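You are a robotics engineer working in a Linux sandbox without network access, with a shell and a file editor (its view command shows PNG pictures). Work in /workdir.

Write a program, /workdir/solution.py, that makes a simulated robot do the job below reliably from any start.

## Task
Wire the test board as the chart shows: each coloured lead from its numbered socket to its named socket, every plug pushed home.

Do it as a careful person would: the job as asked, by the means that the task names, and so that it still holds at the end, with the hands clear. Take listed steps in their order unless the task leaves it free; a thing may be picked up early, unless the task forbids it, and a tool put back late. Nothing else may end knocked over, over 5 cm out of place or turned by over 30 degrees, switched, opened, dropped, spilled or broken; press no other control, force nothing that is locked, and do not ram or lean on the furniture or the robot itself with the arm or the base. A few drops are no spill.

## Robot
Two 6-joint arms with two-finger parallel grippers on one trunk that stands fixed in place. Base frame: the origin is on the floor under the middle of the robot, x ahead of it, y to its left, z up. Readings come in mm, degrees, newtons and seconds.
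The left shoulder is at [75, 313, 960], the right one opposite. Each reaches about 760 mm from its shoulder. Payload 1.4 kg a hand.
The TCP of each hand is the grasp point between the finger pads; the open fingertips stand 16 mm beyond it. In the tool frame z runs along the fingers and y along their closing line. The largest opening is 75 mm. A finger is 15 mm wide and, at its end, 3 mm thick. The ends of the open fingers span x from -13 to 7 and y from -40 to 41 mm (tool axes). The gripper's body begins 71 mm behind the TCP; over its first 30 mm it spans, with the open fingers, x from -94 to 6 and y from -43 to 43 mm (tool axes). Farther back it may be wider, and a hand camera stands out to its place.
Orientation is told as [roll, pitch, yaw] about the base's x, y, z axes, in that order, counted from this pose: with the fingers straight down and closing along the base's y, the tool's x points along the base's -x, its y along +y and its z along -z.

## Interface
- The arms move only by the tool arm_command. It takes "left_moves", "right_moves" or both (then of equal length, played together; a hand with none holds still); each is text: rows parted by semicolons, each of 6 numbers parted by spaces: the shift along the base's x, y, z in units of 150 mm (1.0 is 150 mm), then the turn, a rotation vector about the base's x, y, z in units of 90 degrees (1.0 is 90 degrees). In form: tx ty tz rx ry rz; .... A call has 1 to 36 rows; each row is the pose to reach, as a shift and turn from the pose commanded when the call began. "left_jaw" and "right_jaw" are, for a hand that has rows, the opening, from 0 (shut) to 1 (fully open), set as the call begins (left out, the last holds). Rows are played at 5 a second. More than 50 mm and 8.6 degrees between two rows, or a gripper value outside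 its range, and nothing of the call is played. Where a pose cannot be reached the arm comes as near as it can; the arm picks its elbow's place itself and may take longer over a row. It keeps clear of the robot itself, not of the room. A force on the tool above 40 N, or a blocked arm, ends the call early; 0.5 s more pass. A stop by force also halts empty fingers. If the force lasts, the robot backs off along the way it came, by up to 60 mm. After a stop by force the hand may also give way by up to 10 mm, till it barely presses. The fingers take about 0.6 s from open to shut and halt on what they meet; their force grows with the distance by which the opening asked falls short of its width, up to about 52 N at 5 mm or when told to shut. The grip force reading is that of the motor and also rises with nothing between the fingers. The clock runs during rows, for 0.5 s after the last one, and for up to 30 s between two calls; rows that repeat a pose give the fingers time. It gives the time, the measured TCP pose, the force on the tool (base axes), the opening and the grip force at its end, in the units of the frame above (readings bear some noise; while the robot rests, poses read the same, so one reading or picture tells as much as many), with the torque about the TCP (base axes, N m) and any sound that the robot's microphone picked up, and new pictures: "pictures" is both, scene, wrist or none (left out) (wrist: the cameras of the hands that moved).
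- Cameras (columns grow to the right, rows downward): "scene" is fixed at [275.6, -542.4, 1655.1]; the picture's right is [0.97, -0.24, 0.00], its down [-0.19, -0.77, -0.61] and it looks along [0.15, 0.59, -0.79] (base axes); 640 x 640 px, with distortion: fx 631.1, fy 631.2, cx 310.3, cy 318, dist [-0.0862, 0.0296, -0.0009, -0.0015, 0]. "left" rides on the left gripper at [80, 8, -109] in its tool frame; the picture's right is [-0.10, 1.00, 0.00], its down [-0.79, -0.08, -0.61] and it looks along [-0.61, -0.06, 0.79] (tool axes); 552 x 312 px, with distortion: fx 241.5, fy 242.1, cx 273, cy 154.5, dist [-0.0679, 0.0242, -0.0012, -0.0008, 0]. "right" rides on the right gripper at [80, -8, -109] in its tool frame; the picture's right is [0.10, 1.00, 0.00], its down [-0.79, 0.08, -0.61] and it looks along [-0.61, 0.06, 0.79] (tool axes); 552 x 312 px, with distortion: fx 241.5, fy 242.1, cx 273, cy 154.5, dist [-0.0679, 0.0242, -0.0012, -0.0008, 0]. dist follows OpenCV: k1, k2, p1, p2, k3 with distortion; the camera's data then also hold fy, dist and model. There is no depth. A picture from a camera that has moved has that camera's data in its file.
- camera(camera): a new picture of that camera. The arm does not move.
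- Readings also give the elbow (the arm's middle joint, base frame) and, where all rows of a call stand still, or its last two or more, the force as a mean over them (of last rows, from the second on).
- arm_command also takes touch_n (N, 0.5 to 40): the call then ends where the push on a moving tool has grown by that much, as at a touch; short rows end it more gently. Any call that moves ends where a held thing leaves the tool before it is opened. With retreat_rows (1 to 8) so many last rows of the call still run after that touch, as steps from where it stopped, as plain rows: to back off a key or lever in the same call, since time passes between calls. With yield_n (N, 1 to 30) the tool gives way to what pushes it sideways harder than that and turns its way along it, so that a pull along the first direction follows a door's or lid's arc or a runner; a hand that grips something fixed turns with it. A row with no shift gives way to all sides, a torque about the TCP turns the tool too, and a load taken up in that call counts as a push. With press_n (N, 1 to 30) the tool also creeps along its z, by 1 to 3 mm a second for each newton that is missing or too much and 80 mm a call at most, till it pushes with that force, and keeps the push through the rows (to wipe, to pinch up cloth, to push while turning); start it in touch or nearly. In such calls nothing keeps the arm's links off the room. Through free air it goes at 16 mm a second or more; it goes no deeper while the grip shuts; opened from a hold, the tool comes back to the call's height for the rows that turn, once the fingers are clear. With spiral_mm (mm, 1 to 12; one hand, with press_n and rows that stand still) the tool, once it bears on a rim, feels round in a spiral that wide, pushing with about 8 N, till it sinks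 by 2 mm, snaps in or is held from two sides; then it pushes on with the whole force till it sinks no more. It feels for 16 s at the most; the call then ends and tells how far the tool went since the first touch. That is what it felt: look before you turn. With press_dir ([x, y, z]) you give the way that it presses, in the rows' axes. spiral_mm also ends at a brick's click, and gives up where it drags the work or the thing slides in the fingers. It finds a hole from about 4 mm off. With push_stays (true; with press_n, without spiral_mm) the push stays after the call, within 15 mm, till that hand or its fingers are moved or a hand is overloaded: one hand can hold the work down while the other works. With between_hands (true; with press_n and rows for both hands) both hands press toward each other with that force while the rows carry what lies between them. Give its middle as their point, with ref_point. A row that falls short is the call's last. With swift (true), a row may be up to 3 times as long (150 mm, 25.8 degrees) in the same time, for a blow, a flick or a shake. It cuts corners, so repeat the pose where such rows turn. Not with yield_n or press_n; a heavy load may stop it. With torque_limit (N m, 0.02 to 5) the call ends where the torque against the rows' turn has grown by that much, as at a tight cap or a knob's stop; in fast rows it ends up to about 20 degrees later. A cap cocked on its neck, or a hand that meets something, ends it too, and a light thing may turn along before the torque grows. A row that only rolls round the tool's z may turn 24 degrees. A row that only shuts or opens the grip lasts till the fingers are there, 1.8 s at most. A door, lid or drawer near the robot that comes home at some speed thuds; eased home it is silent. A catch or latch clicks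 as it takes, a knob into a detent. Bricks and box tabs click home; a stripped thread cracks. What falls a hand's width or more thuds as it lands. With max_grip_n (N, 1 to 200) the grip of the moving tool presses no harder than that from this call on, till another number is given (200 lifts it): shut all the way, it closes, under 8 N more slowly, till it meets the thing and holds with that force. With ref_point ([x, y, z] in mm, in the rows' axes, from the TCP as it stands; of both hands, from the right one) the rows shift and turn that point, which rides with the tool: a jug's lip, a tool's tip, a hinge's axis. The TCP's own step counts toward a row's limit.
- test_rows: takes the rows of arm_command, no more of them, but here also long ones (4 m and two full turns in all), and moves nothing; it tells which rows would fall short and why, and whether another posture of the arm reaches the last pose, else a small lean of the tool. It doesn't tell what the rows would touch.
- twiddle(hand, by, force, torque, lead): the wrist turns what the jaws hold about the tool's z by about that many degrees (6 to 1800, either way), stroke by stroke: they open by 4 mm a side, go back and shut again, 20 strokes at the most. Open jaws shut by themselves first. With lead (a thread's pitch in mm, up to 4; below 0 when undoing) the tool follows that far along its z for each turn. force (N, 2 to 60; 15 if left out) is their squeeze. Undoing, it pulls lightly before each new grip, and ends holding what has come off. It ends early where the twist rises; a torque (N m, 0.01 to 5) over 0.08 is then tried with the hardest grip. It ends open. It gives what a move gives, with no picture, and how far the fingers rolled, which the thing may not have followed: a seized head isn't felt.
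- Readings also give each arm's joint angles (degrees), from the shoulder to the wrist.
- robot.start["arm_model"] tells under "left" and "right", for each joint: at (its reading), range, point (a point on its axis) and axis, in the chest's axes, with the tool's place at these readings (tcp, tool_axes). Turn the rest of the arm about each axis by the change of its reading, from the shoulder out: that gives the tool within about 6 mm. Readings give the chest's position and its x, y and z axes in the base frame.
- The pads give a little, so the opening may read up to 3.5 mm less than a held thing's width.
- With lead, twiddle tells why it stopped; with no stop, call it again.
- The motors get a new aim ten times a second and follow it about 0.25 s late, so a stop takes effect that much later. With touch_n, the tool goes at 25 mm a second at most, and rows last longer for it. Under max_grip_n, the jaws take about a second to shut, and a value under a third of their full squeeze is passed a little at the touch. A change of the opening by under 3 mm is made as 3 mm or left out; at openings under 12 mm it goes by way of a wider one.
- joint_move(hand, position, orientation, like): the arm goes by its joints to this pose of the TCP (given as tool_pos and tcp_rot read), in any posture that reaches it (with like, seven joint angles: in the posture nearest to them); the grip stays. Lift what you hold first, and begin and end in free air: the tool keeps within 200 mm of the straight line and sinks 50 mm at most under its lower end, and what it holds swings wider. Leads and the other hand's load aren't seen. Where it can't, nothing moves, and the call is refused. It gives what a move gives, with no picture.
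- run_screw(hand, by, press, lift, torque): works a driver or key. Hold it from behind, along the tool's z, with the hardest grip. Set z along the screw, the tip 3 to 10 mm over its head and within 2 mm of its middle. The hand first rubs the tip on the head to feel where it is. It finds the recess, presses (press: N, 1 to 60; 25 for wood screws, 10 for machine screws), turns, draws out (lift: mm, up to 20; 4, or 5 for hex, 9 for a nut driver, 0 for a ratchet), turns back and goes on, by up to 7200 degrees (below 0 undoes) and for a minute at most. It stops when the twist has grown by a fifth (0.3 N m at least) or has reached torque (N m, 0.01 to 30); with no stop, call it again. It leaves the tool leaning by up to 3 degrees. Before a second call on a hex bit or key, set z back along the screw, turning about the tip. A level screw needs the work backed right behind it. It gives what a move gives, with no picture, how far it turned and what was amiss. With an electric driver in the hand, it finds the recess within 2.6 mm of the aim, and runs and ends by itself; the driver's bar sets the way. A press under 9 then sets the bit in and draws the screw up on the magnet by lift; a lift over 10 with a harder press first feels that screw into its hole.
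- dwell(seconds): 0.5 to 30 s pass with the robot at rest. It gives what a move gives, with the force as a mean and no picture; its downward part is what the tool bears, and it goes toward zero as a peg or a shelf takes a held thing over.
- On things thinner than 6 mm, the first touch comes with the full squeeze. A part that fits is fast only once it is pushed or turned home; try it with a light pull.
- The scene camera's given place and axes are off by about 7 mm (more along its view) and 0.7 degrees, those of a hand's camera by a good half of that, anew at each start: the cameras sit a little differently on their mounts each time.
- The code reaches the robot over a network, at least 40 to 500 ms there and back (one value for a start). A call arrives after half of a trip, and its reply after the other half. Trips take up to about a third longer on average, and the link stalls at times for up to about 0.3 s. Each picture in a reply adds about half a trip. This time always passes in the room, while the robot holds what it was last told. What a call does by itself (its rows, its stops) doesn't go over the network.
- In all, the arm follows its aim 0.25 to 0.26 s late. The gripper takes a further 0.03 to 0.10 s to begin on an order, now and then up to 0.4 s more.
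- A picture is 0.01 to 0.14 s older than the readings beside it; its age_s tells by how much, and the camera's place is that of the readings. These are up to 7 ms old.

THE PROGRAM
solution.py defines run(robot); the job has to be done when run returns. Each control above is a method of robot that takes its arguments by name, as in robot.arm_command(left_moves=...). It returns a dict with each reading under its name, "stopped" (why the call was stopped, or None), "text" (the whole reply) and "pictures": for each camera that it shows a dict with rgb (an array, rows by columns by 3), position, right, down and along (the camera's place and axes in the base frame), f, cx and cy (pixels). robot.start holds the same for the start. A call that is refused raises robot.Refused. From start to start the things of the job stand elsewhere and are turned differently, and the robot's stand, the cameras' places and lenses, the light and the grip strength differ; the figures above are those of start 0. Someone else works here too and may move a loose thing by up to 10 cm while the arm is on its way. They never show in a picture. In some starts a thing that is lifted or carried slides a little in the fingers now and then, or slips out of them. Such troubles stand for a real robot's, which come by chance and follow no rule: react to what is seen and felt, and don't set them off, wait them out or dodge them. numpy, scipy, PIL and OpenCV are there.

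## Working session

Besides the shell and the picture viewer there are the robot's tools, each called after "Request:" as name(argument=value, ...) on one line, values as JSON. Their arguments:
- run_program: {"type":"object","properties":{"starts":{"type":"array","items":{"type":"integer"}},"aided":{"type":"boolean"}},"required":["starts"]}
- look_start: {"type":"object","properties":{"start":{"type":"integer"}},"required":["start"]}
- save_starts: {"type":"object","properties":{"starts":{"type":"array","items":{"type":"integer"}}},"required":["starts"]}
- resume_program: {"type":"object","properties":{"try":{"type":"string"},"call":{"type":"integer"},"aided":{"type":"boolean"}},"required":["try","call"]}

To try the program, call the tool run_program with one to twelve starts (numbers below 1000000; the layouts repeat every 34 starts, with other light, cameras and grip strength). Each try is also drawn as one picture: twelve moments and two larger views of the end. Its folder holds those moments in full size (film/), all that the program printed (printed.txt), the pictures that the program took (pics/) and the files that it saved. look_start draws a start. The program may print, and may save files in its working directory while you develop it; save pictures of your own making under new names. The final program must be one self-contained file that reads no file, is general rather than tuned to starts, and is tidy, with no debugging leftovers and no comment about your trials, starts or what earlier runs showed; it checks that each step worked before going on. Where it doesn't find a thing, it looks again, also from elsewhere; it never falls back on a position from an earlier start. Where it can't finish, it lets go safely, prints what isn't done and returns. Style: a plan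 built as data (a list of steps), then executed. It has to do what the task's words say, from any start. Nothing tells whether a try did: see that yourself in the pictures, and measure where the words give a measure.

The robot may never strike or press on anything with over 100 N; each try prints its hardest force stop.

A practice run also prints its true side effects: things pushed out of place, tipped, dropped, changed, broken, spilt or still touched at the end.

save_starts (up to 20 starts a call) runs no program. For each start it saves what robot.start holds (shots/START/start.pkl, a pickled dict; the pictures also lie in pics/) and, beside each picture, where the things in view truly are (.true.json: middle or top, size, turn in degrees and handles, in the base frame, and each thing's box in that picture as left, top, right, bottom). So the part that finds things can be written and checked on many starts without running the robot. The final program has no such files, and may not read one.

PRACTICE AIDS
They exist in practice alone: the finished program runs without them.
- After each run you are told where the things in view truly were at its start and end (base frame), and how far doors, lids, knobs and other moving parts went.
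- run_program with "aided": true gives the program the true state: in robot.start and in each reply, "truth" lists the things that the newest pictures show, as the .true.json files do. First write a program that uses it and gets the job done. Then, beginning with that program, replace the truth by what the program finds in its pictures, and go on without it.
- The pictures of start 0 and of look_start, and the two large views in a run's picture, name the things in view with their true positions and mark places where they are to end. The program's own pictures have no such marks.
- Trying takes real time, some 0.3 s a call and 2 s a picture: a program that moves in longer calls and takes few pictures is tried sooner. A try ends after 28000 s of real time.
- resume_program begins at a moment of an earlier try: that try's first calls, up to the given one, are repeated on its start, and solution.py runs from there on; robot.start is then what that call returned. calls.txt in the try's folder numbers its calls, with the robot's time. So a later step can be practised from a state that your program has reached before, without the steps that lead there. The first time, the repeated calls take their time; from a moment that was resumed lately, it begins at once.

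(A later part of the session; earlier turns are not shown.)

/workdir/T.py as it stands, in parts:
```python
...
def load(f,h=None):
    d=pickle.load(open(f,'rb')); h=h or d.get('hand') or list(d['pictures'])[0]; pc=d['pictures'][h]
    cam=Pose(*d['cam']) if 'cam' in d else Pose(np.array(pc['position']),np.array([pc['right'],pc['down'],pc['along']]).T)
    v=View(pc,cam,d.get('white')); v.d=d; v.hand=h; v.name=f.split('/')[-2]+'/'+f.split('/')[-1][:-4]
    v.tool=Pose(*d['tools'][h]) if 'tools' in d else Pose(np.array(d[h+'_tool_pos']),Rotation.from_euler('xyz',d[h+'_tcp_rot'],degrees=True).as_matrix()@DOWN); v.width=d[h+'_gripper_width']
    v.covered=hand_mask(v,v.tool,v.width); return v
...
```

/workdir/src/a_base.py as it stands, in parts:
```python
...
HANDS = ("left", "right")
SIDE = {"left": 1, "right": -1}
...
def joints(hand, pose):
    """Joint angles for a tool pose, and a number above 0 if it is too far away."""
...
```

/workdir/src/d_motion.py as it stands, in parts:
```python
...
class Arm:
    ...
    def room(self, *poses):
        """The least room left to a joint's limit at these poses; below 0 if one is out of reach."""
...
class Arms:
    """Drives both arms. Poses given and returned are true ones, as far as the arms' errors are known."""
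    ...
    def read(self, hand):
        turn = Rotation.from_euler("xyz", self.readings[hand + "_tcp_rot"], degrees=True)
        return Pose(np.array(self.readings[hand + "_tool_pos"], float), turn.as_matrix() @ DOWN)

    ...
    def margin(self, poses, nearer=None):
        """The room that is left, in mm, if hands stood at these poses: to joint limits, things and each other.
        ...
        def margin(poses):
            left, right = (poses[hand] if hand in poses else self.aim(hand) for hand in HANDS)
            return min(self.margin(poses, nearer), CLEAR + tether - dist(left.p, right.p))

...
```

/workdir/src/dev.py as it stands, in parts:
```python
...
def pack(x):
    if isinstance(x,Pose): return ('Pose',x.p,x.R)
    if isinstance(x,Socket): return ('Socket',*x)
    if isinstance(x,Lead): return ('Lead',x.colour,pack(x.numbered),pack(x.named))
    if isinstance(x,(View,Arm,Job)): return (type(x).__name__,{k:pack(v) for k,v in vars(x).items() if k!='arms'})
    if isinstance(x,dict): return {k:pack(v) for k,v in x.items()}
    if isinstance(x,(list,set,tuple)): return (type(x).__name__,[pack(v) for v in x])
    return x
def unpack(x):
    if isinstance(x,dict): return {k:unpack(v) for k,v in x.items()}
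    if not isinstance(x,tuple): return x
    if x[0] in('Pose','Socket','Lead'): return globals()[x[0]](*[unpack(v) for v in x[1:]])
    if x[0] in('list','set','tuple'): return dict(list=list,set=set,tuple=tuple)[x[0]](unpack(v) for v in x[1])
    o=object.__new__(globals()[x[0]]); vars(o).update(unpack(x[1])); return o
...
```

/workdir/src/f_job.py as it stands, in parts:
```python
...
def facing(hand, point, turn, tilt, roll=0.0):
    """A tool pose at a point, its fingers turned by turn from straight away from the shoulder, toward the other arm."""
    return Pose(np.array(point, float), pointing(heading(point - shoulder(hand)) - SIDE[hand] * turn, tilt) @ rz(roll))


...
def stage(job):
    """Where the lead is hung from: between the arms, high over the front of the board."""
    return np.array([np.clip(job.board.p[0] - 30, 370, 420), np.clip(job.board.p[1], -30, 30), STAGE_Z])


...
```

View /workdir/start0/pics/000_scene.png

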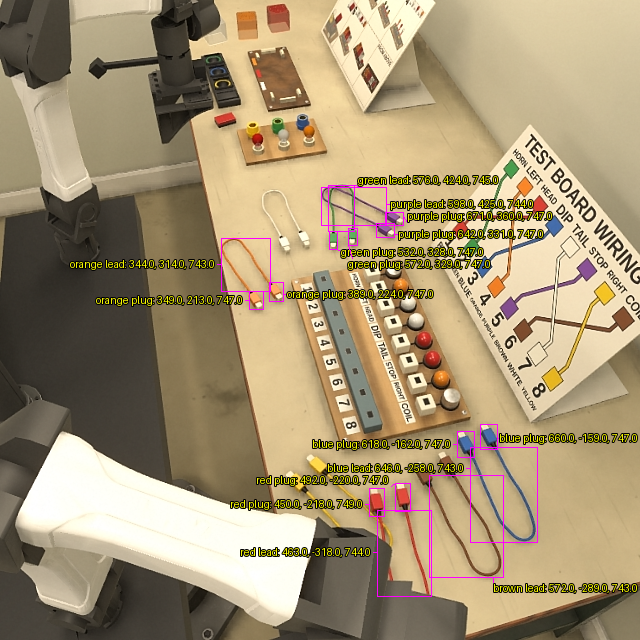

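```bash
cd /workdir; ./L 025_start0 200 . 170 | tail -n 120; ls runs/025_start0 | head -60
```

```text
  mv l t 173.7 [565.6, 283.3, 1138.1] [-0.7, -50.5, -3.7] err [1.3, 0.7, -3.3] F [6.7, 0.5, 3.8] w 15.1  
  mv l t 176.5 [463.7, 74.3, 1268.8] [-105.8, -89.3, 73.4] err [-0.4, 0.2, -0.6] F [3.9, -0.8, 1.1] w 15.1  
  mv l t 178.5 [418.5, 29.3, 1286.0] [-177.3, -85.8, 140.4] err [-1.5, -0.7, -4.0] F [1.27, -1.3, 1.05] w 15.1  
  mv r t 179.9 [282.6, -428.2, 997.9] [0.2, -0.2, -0.2] err [2.6, 1.8, -2.1] F [-2.1, 0.95, -1.33] w 40.0  
  mv r t 184.8 [392.4, -93.3, 985.6] [1.1, -69.4, 76.1] err [-1.0, -3.0, -1.0] F [-3.16, -0.18, -0.79] w 40.0  
  look r 25 [('green plug', [426.0, 13.0, 935.0], 53.0, 3), ('green plug', [427.0, 15.0, 1288.0], -128.0, 177)]
hanging_plug 0.2s 1 exp [420.0, 30.0, 945.0] 104.77 [424.9, 16.1, 931.1] wide 54.0 lean 3.41
  mv r t 188.4 [379.7, -27.0, 951.5] [0.3, -69.9, 42.7] err [0.6, -1.1, 1.0] F [-1.03, -0.92, 1.49] w 40.0  
  look r 26 [('green plug', [426.0, 13.0, 935.0], 53.0, 3), ('green plug', [427.0, 15.0, 1288.0], -128.0, 177)]
hanging_plug 0.4s 2 exp [424.9, 16.1, 931.1] 96.1 [423.5, 12.7, 933.8] wide 49.22 lean 3.2
  mv r t 192.0 [399.4, -45.9, 991.3] [-14.0, -77.5, 82.7] err [1.1, -0.9, 0.8] F [-2.82, -0.71, -0.79] w 40.0  
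  mv r t 194.0 [408.9, -15.3, 982.5] [-13.5, -77.0, 82.8] err [-0.8, 0.5, -1.1] F [-3.21, -1.91, 0.15] w 40.0  
  look r 27 [('green plug', [426.0, 13.0, 935.0], 53.0, 3), ('green plug', [426.0, 15.0, 1288.0], -128.0, 177)]
  mv r t 196.9 [423.2, 10.8, 978.4] [-7.4, -75.2, 82.2] err [-0.1, -0.1, 0.3] F [-3.47, -1.32, -0.14] w 40.0  
  mv r t 198.7 [423.3, 11.7, 977.9] [-7.4, -74.9, 82.3] err [0.6, 0.2, 1.0] F [-2.78, -1.31, 0.02] w 40.0  
  mv r t 200.3 [423.2, 11.0, 977.2] [-7.2, -74.8, 82.1] err [1.2, -0.3, 1.2] F [0.72, 0.66, 1.09] w 40.0  
  mv r t 204.3 [422.0, 10.4, 976.0] [-7.1, -74.5, 82.4] err [-0.0, -0.8, 0.0] F [-0.37, -0.05, -0.07] w 2.7  
  mv r t 210.3 [419.5, 27.7, 1289.4] [-177.8, -85.0, -139.5] err [-0.5, -2.3, -0.6] F [-2.35, -2.37, -3.62] w 2.7  
  mv l t 210.3 [478.6, 208.9, 1230.1] [-79.7, 14.4, 80.8] err [-1.4, -1.1, 0.1] F [-2.81, -0.46, -2.87] w 15.1  
  mv l t 212.7 [478.0, 209.2, 1229.6] [-79.6, 14.6, 80.4] err [-2.0, -0.8, -0.4] F [-0.12, -0.92, 0.85] w 50.2  
  mv l t 214.1 [442.5, 218.1, 1238.4] [-80.0, 14.7, 80.5] err [1.0, -0.2, 1.4] F [2.4, -0.4, 2.4] w 50.2  
  mv l t 224.4 [441.9, 218.4, 1236.6] [-79.8, 14.7, 80.6] err [0.5, 0.1, -0.4] F [2.14, -0.65, 1.95] w 40.2  
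  mv l t 230.3 [381.3, 146.7, 1092.9] [-0.1, -70.3, -71.8] err [-0.3, -0.4, 1.3] F [-2.24, -0.15, -2.01] w 40.2  
  look l 28 [('green plug', [432.0, 39.0, 1254.0], -9.0, 15), ('green plug', [406.0, 85.0, 1061.0], -102.0, 5)]
hanging_plug 0.2s 1 exp [420.0, 30.0, 1050.0] 50.49 [401.7, 30.2, 1068.5] wide 55.61 lean 13.37
  mv l t 233.9 [350.3, 66.8, 1087.4] [0.7, -69.6, -37.7] err [-1.8, -0.7, -0.5] F [-1.37, 1.17, -1.3] w 40.2  
  look l 29 [('green plug', [432.0, 39.0, 1254.0], -10.0, 15), ('green plug', [390.0, 54.0, 1055.0], -104.0, 5)]
hanging_plug 0.3s 2 exp [401.7, 30.2, 1068.5] 69.7 [395.9, 53.2, 1056.4] wide 4.53 lean 6.42
  mv l t 238.3 [391.1, 123.3, 1074.6] [2.4, -76.0, -87.5] err [0.9, 1.0, -1.3] F [-2.9, -1.49, -1.26] w 40.2  
  mv l t 240.3 [392.4, 91.7, 1066.6] [3.5, -76.6, -89.1] err [-0.3, 0.4, -1.8] F [4.07, 0.83, 0.95] w 40.2  
  look l 30 [('green plug', [432.0, 39.0, 1254.0], -19.0, 15), ('green plug', [401.0, 58.0, 1050.0], -116.0, 3)]
  mv l t 243.6 [397.7, 64.4, 1059.0] [-21.3, -78.3, -55.8] err [0.2, 0.4, -0.5] F [3.25, -0.04, 1.64] w 40.2  
  mv l t 245.2 [397.4, 64.0, 1057.6] [-21.1, -78.4, -56.1] err [0.4, -0.1, -0.7] F [1.75, 0.3, 1.81] w 40.2  
  mv l t 250.0 [397.4, 64.0, 1057.6] [-20.9, -78.4, -56.2] err [0.4, -0.1, -0.6] F [0.24, 0.22, 0.11] w 20.4  
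KEEP shared call 93 t 250.0 {'right': 'cable', 'left': 'body'}
  mv l t 255.2 [508.0, 168.3, 845.1] [0.2, -35.0, 0.0] err [-0.2, -0.0, -0.5] F [-3.32, 1.4, 0.69] w 20.4  
  mv r t 255.2 [471.4, 66.2, 949.4] [3.1, -77.7, 58.2] err [-0.2, -2.1, -0.6] F [-4.11, -2.02, 0.55] w 2.5  
  look l 31 [('green plug', [474.0, 73.0, 909.0], -99.0, 5), ('green plug', [510.0, 165.0, 835.0], -53.0, 45)]
held_plug 0.0s 35.86 [15.2, 0.9, 15.9] slant 69.85 lean 34.92 centre [511.3, 168.8, 832.8]
  mv l t 258.4 [510.1, 168.3, 792.3] [0.1, -35.4, 0.4] err [1.5, -0.4, 2.2] F [-0.04, 0.11, 2.14] w 20.6  
  mv l t 260.0 [510.2, 168.2, 790.6] [-0.0, -35.7, 0.4] err [3.1, -0.9, 2.5] F [0.73, 0.11, 1.84] w 20.6  
  mv l t 261.6 [509.5, 168.1, 789.6] [-0.1, -36.1, 0.6] err [3.8, -1.5, 2.0] F [2.96, -0.81, 0.24] w 20.6  
  mv l t 265.9 [480.2, 169.3, 793.0] [0.9, -34.6, 0.0] err [2.4, -0.7, -0.2] F [1.07, 0.22, -0.1] w 13.8  
  look l 32 [('green plug', [476.0, 72.0, 910.0], -84.0, 4), ('green plug', [502.0, 167.0, 778.0], -1.0, 1)]
held_plug 0.1s 28.99 [-2.3, -0.5, 26.5] slant 15.67 lean 18.91 centre [493.4, 169.2, 783.4]
  mv l t 269.1 [480.2, 169.4, 793.2] [0.9, -34.5, 0.0] err [2.4, -0.6, 0.0] F [-0.24, 0.34, 0.1] w 13.0  
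  mv l t 270.5 [488.6, 167.1, 792.3] [0.4, -35.1, 0.4] err [-0.9, -0.5, 0.8] F [-2.8, 1.5, 0.9] w 13.0  
  mv l t 272.4 [491.3, 168.0, 833.7] [0.4, -34.7, 0.5] err [-1.3, 0.4, -2.9] F [-0.8, 0.3, -2.4] w 13.0  
KEEP upright call 103 t 272.4 {'right': 'cable', 'left': 'upright'}
  mv l t 274.9 [564.3, 209.8, 836.2] [0.7, -15.9, 0.3] err [2.3, -1.0, 1.1] F [-4.14, 0.77, 0.47] w 13.0  
  mv r t 274.9 [529.9, 109.6, 952.4] [-1.5, -78.5, 62.6] err [-2.1, -1.2, 2.4] F [-4.01, -3.25, 0.56] w 2.5  
  look l 33 [('green plug', [536.0, 113.0, 912.0], -89.0, 3), ('green plug', [580.0, 205.0, 818.0], 0.0, 19)]
held_plug 0.1s 32.64 [1.4, -1.4, 25.7] slant 12.73 lean 4.11 centre [569.4, 209.3, 822.5]
  mv l t 277.8 [565.4, 210.5, 819.9] [3.3, -12.7, -0.8] err [0.2, -1.3, 1.9] F [-8.29, 2.41, -0.46] w 13.0  
  mv l t 279.4 [565.4, 211.0, 815.9] [3.7, -12.1, -0.9] err [0.5, -2.0, 1.3] F [-6.53, 1.18, -0.25] w 13.0  
  mv l t 281.0 [564.5, 211.9, 815.2] [3.7, -11.9, -0.8] err [-0.2, -1.8, 0.6] F [3.97, -0.99, 0.75] w 13.0  
  look l 34 [('green plug', [536.0, 113.0, 912.0], -83.0, 3), ('green plug', [579.0, 208.0, 796.0], 0.0, 23)]
held_plug 0.1s 35.14 [1.5, -1.6, 25.7] slant 13.01 lean 1.11 centre [568.5, 212.0, 801.2]
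  mv l t 283.6 [565.6, 211.4, 816.0] [3.7, -12.1, -0.9] err [-0.2, -1.8, 1.6] F [-8.01, 1.73, 0.15] w 13.0  
  mv l t 285.1 [565.3, 211.6, 814.2] [3.7, -11.9, -0.8] err [-0.3, -1.7, 2.3] F [0.25, -0.34, 1.88] w 13.0  
  mv l t 286.8 [564.9, 211.4, 812.1] [3.8, -12.1, -0.9] err [-0.8, -1.7, 7.2] F [5.13, -1.0, 12.17] w 13.0  
  mv l t 288.5 [564.8, 211.4, 811.2] [3.8, -12.1, -0.9] err [2.1, -1.7, 10.2] F [-5.56, 1.23, 11.41] w 13.0  
  look l 35 [('green plug', [536.0, 114.0, 912.0], -83.0, 3), ('green plug', [580.0, 208.0, 795.0], 0.0, 23)]
held_plug 0.1s 37.28 [1.4, -1.6, 25.6] slant 11.78 lean 0.57 centre [568.8, 211.5, 797.4]
DEPTH 0.0 -3.1 tool [0.7, 0.0, 2.3] tip [0.3, -0.3, 2.7]
  mv l t 291.4 [567.5, 208.9, 817.2] [4.3, -11.0, -0.9] err [0.3, -2.4, 1.7] F [-8.12, 1.78, 0.38] w 13.0  
  mv l t 293.0 [566.4, 211.4, 814.4] [4.4, -10.7, -0.7] err [-0.4, -2.1, 2.2] F [7.44, -1.85, 4.04] w 13.0  
  mv l t 294.6 [567.2, 211.7, 813.9] [4.4, -10.8, -0.7] err [-0.2, -1.7, 2.5] F [-8.55, 1.24, 0.08] w 13.0  
  look l 36 [('green plug', [536.0, 114.0, 911.0], -84.0, 3), ('green plug', [580.0, 206.0, 795.0], 1.0, 25)]
held_plug 0.1s 32.03 [1.4, -1.4, 25.6] slant 11.54 lean 0.99 centre [570.8, 212.1, 800.0]
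  mv l t 297.1 [567.9, 212.5, 813.4] [4.4, -10.7, -0.6] err [-0.8, -2.4, 1.7] F [-10.04, 0.83, 1.28] w 13.0  
  mv l t 298.8 [568.2, 212.6, 813.2] [4.3, -10.5, -0.6] err [-1.2, -3.1, 2.2] F [-9.45, 0.42, 2.12] w 13.0  
  mv l t 300.4 [567.6, 213.1, 811.9] [4.3, -10.7, -0.6] err [-2.1, -3.2, 7.9] F [4.8, -2.73, 11.8] w 13.0  
  mv l t 302.1 [567.1, 213.1, 811.2] [4.1, -10.7, -0.5] err [0.0, -3.0, 11.0] F [-6.83, -0.21, 11.43] w 13.0  
  look l 37 [('green plug', [536.0, 114.0, 911.0], -83.0, 3), ('green plug', [581.0, 207.0, 794.0], 1.0, 25)]
held_plug 0.1s 33.36 [1.0, -1.4, 25.3] slant 9.92 lean 0.83 centre [570.7, 213.5, 797.6]
DEPTH 1.8 -4.66 tool [1.4, 0.1, 1.6] tip [1.5, -0.6, 2.8]
  mv l t 304.9 [565.8, 212.6, 817.6] [4.3, -9.4, -1.1] err [1.0, -1.2, 2.2] F [-7.75, 1.75, 0.2] w 13.0  
  mv l t 306.5 [564.7, 213.5, 815.6] [3.8, -9.3, -1.4] err [0.8, -1.4, 3.9] F [7.55, -2.77, 6.61] w 13.0  
  mv l t 308.1 [565.1, 213.6, 814.8] [3.8, -9.3, -1.4] err [1.2, -1.6, 5.0] F [-5.82, 0.19, 4.5] w 13.0  
  look l 38 [('green plug', [536.0, 114.0, 911.0], -83.0, 3), ('green plug', [577.0, 208.0, 796.0], 0.0, 27)]
held_plug 0.1s 34.39 [1.3, -1.7, 25.4] slant 10.06 lean 0.91 centre [568.1, 213.6, 800.9]
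  mv l t 310.6 [565.2, 213.3, 814.5] [3.8, -9.2, -1.4] err [0.7, -1.2, 5.7] F [-0.55, -0.39, 7.05] w 13.0  
  mv l t 312.2 [565.8, 212.8, 813.9] [3.8, -9.2, -1.4] err [0.9, -1.2, 7.4] F [-6.66, 1.24, 6.63] w 13.0  
  mv l t 313.8 [565.5, 213.1, 812.0] [3.8, -9.4, -1.5] err [0.7, -1.0, 12.6] F [2.94, -0.85, 16.75] w 13.0  
  mv l t 315.6 [565.5, 212.7, 810.8] [3.8, -9.6, -1.5] err [2.7, -1.2, 15.1] F [0.87, -0.62, 20.06] w 13.0  
  look l 39 [('green plug', [536.0, 114.0, 910.0], -84.0, 3), ('green plug', [579.0, 208.0, 795.0], 1.0, 28)]
held_plug 0.1s 32.38 [1.5, -1.6, 25.4] slant 8.74 lean 1.14 centre [568.1, 212.8, 796.9]
DEPTH -1.8 -2.42 tool [0.2, 0.1, 1.4] tip [-0.6, 0.0, 3.2]
  mv l t 318.5 [572.1, 212.0, 815.2] [4.3, -9.4, -1.1] err [1.2, -0.0, 0.6] F [0.79, -0.6, 5.73] w 13.0  
  mv l t 320.2 [570.9, 211.3, 814.7] [4.5, -9.2, -0.7] err [7.3, -1.9, 3.7] F [0.13, 0.08, 5.6] w 13.0  
  mv l t 321.9 [570.7, 212.1, 813.9] [4.6, -9.1, -0.6] err [10.8, -2.5, 5.5] F [0.09, -0.62, 10.03] w 13.0  
  look l 40 [('green plug', [536.0, 114.0, 910.0], -84.0, 3), ('green plug', [579.0, 208.0, 795.0], 2.0, 28)]
held_plug 0.1s 32.74 [1.6, -1.6, 25.4] slant 7.72 lean 1.43 centre [572.9, 212.4, 800.0]
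  mv l t 324.4 [570.8, 212.3, 813.7] [4.6, -9.1, -0.6] err [9.5, -3.2, 6.3] F [-1.05, -0.61, 8.32] w 13.0  
  mv l t 325.9 [570.5, 212.5, 813.6] [4.6, -9.0, -0.6] err [8.9, -3.9, 8.6] F [0.45, -1.0, 9.81] w 13.0  
  mv l t 327.8 [570.4, 212.6, 811.8] [4.6, -8.9, -0.6] err [7.9, -4.4, 14.6] F [-1.35, -1.92, 16.78] w 13.0  
  mv l t 329.5 [576.4, 211.9, 807.1] [4.9, -10.2, -0.6] err [18.7, -5.4, 14.2] F [-1.37, -0.57, 23.6] w 13.0  
  look l 41 [('green plug', [537.0, 113.0, 910.0], -86.0, 3), ('green plug', [584.0, 208.0, 792.0], 3.0, 40)]
held_plug 0.1s 26.54 [3.7, -2.0, 26.5] slant 10.11 lean 0.35 centre [577.4, 212.1, 791.8]
DEPTH 3.6 -3.46 tool [-0.3, 0.3, 5.0] tip [5.0, -0.5, -2.8]
  mv l t 332.4 [566.4, 213.9, 816.8] [5.1, -8.3, -0.5] err [-2.6, 1.6, -0.4] F [0.17, -0.21, -1.09] w 13.0  
  mv l t 333.9 [566.7, 211.9, 814.8] [4.8, -8.3, 0.2] err [-3.4, 0.8, -0.7] F [0.52, 0.09, -1.84] w 13.0  
  mv l t 335.6 [567.7, 211.8, 816.1] [4.7, -8.6, 0.3] err [-3.2, 0.0, 0.5] F [0.43, -0.09, -1.31] w 13.0  
  look l 42 [('green plug', [537.0, 113.0, 910.0], -84.0, 3), ('green plug', [572.0, 209.0, 796.0], 4.0, 42)]
held_plug 0.1s 30.66 [2.3, -1.9, 25.5] slant 14.0 lean 5.33 centre [570.4, 212.0, 801.9]
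  mv l t 338.1 [570.3, 211.2, 817.6] [4.6, -9.3, 0.4] err [-0.1, -0.0, 2.2] F [-0.76, 0.46, 1.0] w 13.0  
  mv l t 339.7 [570.7, 210.3, 818.0] [4.4, -10.3, 0.4] err [3.0, -0.9, 5.8] F [-2.91, 0.69, 8.37] w 13.0  
  mv l t 341.2 [566.0, 211.7, 812.1] [4.6, -9.4, 0.4] err [0.8, -0.2, 6.8] F [-1.68, 0.33, 5.64] w 13.0  
  mv l t 343.0 [566.1, 210.5, 811.3] [4.7, -9.2, 0.3] err [2.9, -1.3, 9.8] F [-6.79, 1.59, 8.9] w 13.0  
  look l 43 [('green plug', [536.0, 113.0, 910.0], -84.0, 3), ('green plug', [576.0, 208.0, 795.0], 4.0, 42)]
held_plug 0.1s 40.76 [2.5, -1.9, 25.5] slant 14.73 lean 5.46 centre [568.8, 210.7, 797.1]
DEPTH -3.6 3.56 tool [2.1, 0.6, 3.3] tip [-3.7, -0.3, 1.3]
  mv l t 345.8 [565.3, 210.7, 808.9] [4.6, -9.2, 0.3] err [5.1, -0.8, 17.9] F [-4.26, 0.95, 19.08] w 13.0  
  mv l t 347.6 [563.6, 210.4, 806.3] [4.7, -8.9, 0.2] err [6.0, -0.8, 19.9] F [-0.54, 0.2, 24.11] w 13.0  
  mv l t 349.4 [564.4, 210.9, 805.2] [4.7, -8.9, 0.3] err [8.9, -0.1, 22.4] F [-1.24, 0.46, 27.33] w 12.9  
  mv l t 351.2 [563.6, 210.7, 801.9] [4.8, -8.5, 0.2] err [10.2, -0.2, 22.7] F [-2.92, 0.6, 27.7] w 13.0  
  mv l t 353.0 [562.5, 211.3, 799.2] [4.7, -8.4, 0.3] err [11.2, 0.6, 23.6] F [0.97, -0.08, 30.25] w 13.0  
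  mv l t 354.8 [566.2, 211.3, 794.7] [4.9, -9.2, 0.2] err [17.2, 0.7, 22.6] F [-1.48, 0.85, 29.17] w 13.0  
  mv l t 356.5 [568.6, 211.9, 791.4] [4.9, -9.7, -0.3] err [21.7, 1.5, 22.8] F [-1.42, 0.56, 26.93] w 13.0  
calls.txt
film
film.png
job0063.pkl
job0093.pkl
job0103.pkl
log.txt
pics
printed.txt
solution.py
v024.pkl
v025.pkl
v026.pkl
v027.pkl
v028.pkl
v029.pkl
v030.pkl
v031.pkl
v032.pkl
v033.pkl
v034.pkl
v035.pkl
v036.pkl
v037.pkl
v038.pkl
v039.pkl
v040.pkl
v041.pkl
v042.pkl
v043.pkl
```

```bash
cd /workdir; head -22 runs/025_start0/log.txt | cut -c1-200; nproc; free -g | head -2
```

```text
lying_plugs 2.8s green [(108, [562.0, 334.0, 746.0], -106), (104, [523.0, 333.0, 746.0], -104)]
lying_plugs 2.9s green [(106, [563.0, 336.0, 746.0], -108), (88, [523.0, 335.0, 747.0], -106)]
lying_plugs 2.9s green []
lying_plugs 2.8s green []
lying_plugs 2.7s green []
lying_plugs 2.4s green []
  mv l t 146.6 [280.3, 426.9, 999.1] [-0.2, -0.2, 0.2] err [0.3, -3.1, -0.9] F [2.43, 0.79, 1.47] w 34.4  
  mv l t 151.1 [568.8, 349.3, 826.5] [0.4, -14.8, -105.3] err [2.3, 0.7, -0.3] F [-4.85, -0.26, -0.06] w 34.4  
  look l 24 
lying_plugs 0.3s green [(82, [524.0, 331.0, 745.0], -106), (77, [565.0, 333.0, 747.0], -108)]
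  mv l t 154.3 [564.2, 334.0, 773.7] [-0.1, -5.2, -108.0] err [-1.5, -0.9, -2.9] F [7.62, -0.2, -1.92] w 34.4  
  mv l t 155.9 [568.2, 335.5, 780.4] [0.5, -5.0, -107.8] err [1.3, -0.3, 1.2] F [-6.87, -0.09, 0.2] w 34.4  
  mv l t 157.5 [564.4, 334.8, 775.7] [-0.1, -5.2, -107.6] err [-0.2, -0.5, -0.1] F [4.13, 0.01, -0.04] w 34.4  
  mv l t 159.3 [564.3, 335.8, 759.6] [0.1, -5.2, -107.5] err [-0.2, 0.5, 1.8] F [1.1, -0.12, 1.16] w 34.4  
  mv l t 160.9 [566.1, 335.5, 758.5] [-0.2, -4.8, -107.6] err [0.5, 1.0, 1.5] F [-7.72, -0.15, 0.73] w 34.4  
  mv l t 163.9 [565.2, 335.6, 757.1] [-0.4, -4.9, -107.4] err [-0.4, 1.1, 0.2] F [-1.93, 0.05, 0.13] w 15.1  
  mv l t 166.0 [565.6, 337.7, 836.7] [-0.2, -4.9, -107.2] err [-0.8, 0.3, -1.8] F [-2.4, -1.0, -2.9] w 15.1  
  mv l t 171.8 [565.8, 334.8, 1088.0] [0.3, -44.7, 3.4] err [0.2, -0.2, -2.0] F [2.4, 0.6, 0.7] w 15.1  
KEEP picked call 63 t 171.8 {'left': 'rough'}
  mv l t 173.7 [565.6, 283.3, 1138.1] [-0.7, -50.5, -3.7] err [1.3, 0.7, -3.3] F [6.7, 0.5, 3.8] w 15.1  
  mv l t 176.5 [463.7, 74.3, 1268.8] [-105.8, -89.3, 73.4] err [-0.4, 0.2, -0.6] F [3.9, -0.8, 1.1] w 15.1  
  mv l t 178.5 [418.5, 29.3, 1286.0] [-177.3, -85.8, 140.4] err [-1.5, -0.7, -4.0] F [1.27, -1.3, 1.05] w 15.1  
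2
               total        used        free      shared  buff/cache   available
Mem:               3           0           3           0           0           3
```

View /workdir/runs/025_start0/film.png

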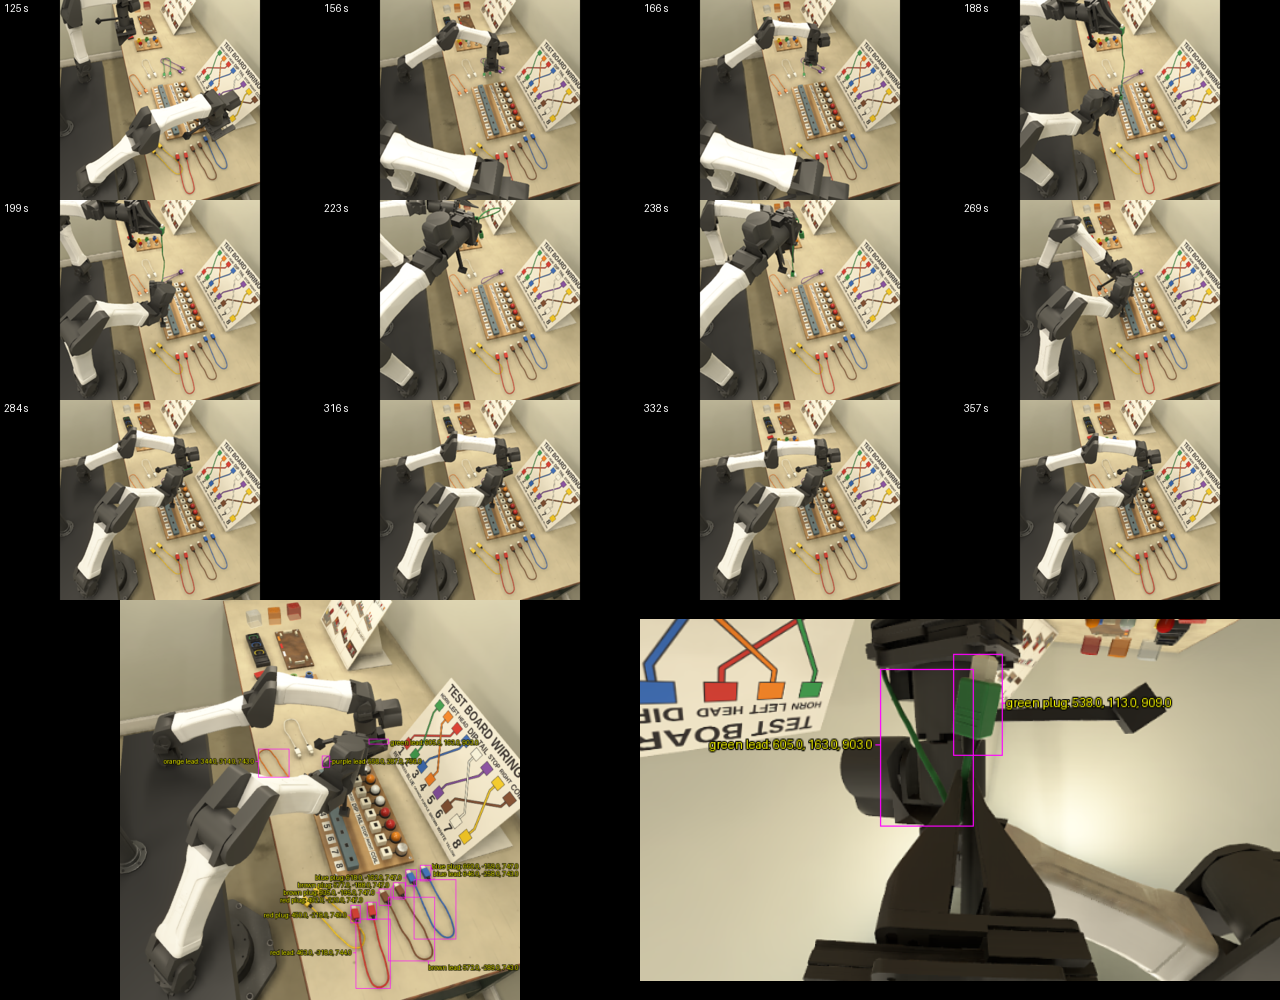

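```bash
cd /workdir; cat >> T.py <<'EOF'
exec(open('/workdir/src/dev.py').read().split('def pack(x)')[1].join(['def pack(x)','']).split('_calls=')[0])
class Fake:
    def __init__(s,d): s.start=d
def job_of(run,call,look=None):
    f=sorted(glob.glob(f'/workdir/runs/{run}/v*.pkl'))[0]
    a=Arms(Fake(pickle.load(open(f,'rb')))); job,a.arm,a.sent,a.boxes,_,_=unpack(pickle.load(open('/workdir/runs/%s/job%04d.pkl'%(run,call),'rb'))); job.arms=a
    return job
EOF
cat > t.py <<'EOF'
exec(open('T.py').read())
job=job_of('025_start0',63); arms=job.arms; top=stage(job)
arms.arm['left'].hanging=0
for h in HANDS: arms.readings[h+'_gripper_width']=15
for holder,other in (('right','left'),('left','right')):
  for slant in (85,65,50):
    tail=np.array([np.sin(np.radians(slant)),0,-np.cos(np.radians(slant))])
    up=facing(holder,top,0,80)
    res=[]
    for turn,tilt,roll in itertools.product(range(-90,91,15),range(20,141,15),range(-180,180,15)):
        p=facing(other,top+[0,SIDE[other]*20,-215],turn,tilt,roll)
        b=np.degrees(np.arccos((p.R@tail)[2]))
        if b<50 and arms.arm[other].room(p)>3:
            res.append((round(b),round(arms.margin({other:p,holder:up})),turn,tilt,roll,joints(other,p)[0].round().tolist()))
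    print(other,slant); 
    for r in sorted([r for r in res if r[1]>10])[:5]: print('  ',r)
EOF
python3 t.py
```

```text
left 85
   (16, 12, -60, 80, 165, [58.0, 21.0, 102.0, 22.0, 168.0, -110.0])
   (16, 12, 60, 80, -165, [12.0, 21.0, 102.0, 22.0, 12.0, 110.0])
   (20, 12, -60, 65, -180, [57.0, 21.0, 90.0, 54.0, 154.0, -107.0])
   (20, 12, 60, 65, -180, [12.0, 21.0, 90.0, 54.0, 26.0, 107.0])
   (25, 12, 60, 65, -165, [12.0, 23.0, 86.0, 55.0, 26.0, 92.0])
left 65
   (0, 12, -60, 65, -180, [57.0, 21.0, 90.0, 54.0, 154.0, -107.0])
   (0, 12, 60, 65, -180, [12.0, 21.0, 90.0, 54.0, 26.0, 107.0])
   (14, 12, 60, 65, -165, [12.0, 23.0, 86.0, 55.0, 26.0, 92.0])
   (15, 12, 60, 50, -180, [14.0, 22.0, 78.0, 69.0, 41.0, 105.0])
   (20, 12, -45, 50, 165, [54.0, 11.0, 94.0, 48.0, 134.0, -112.0])
left 50
   (0, 12, 60, 50, -180, [14.0, 22.0, 78.0, 69.0, 41.0, 105.0])
   (11, 12, -45, 50, 165, [54.0, 11.0, 94.0, 48.0, 134.0, -112.0])
   (11, 12, 45, 50, -165, [16.0, 11.0, 94.0, 48.0, 46.0, 112.0])
   (11, 12, 60, 50, -165, [14.0, 25.0, 74.0, 70.0, 41.0, 89.0])
   (15, 12, -60, 65, -180, [57.0, 21.0, 90.0, 54.0, 154.0, -107.0])
right 85
   (20, 12, -60, 65, -180, [61.0, 27.0, 81.0, 53.0, 153.0, -111.0])
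   (20, 12, 60, 65, -180, [20.0, 27.0, 81.0, 53.0, 27.0, 111.0])
   (25, 12, 60, 65, 165, [20.0, 30.0, 76.0, 55.0, 27.0, 96.0])
   (30, 12, -60, 80, -150, [62.0, 29.0, 91.0, 19.0, 167.0, -102.0])
   (30, 12, 60, 80, 150, [20.0, 29.0, 91.0, 19.0, 13.0, 102.0])
right 65
   (0, 12, -60, 65, -180, [61.0, 27.0, 81.0, 53.0, 153.0, -111.0])
   (0, 12, 60, 65, -180, [20.0, 27.0, 81.0, 53.0, 27.0, 111.0])
   (14, 12, 60, 65, 165, [20.0, 30.0, 76.0, 55.0, 27.0, 96.0])
   (15, 12, 60, 50, -180, [22.0, 30.0, 66.0, 70.0, 41.0, 107.0])
   (20, 12, -45, 50, -165, [58.0, 19.0, 84.0, 48.0, 133.0, -114.0])
right 50
   (0, 12, 60, 50, -180, [22.0, 30.0, 66.0, 70.0, 41.0, 107.0])
   (11, 12, -45, 50, -165, [58.0, 19.0, 84.0, 48.0, 133.0, -114.0])
   (11, 12, 45, 50, 165, [23.0, 19.0, 84.0, 48.0, 47.0, 114.0])
   (11, 12, 60, 50, 165, [22.0, 33.0, 61.0, 73.0, 41.0, 92.0])
   (15, 12, -60, 65, -180, [61.0, 27.0, 81.0, 53.0, 153.0, -111.0])
```

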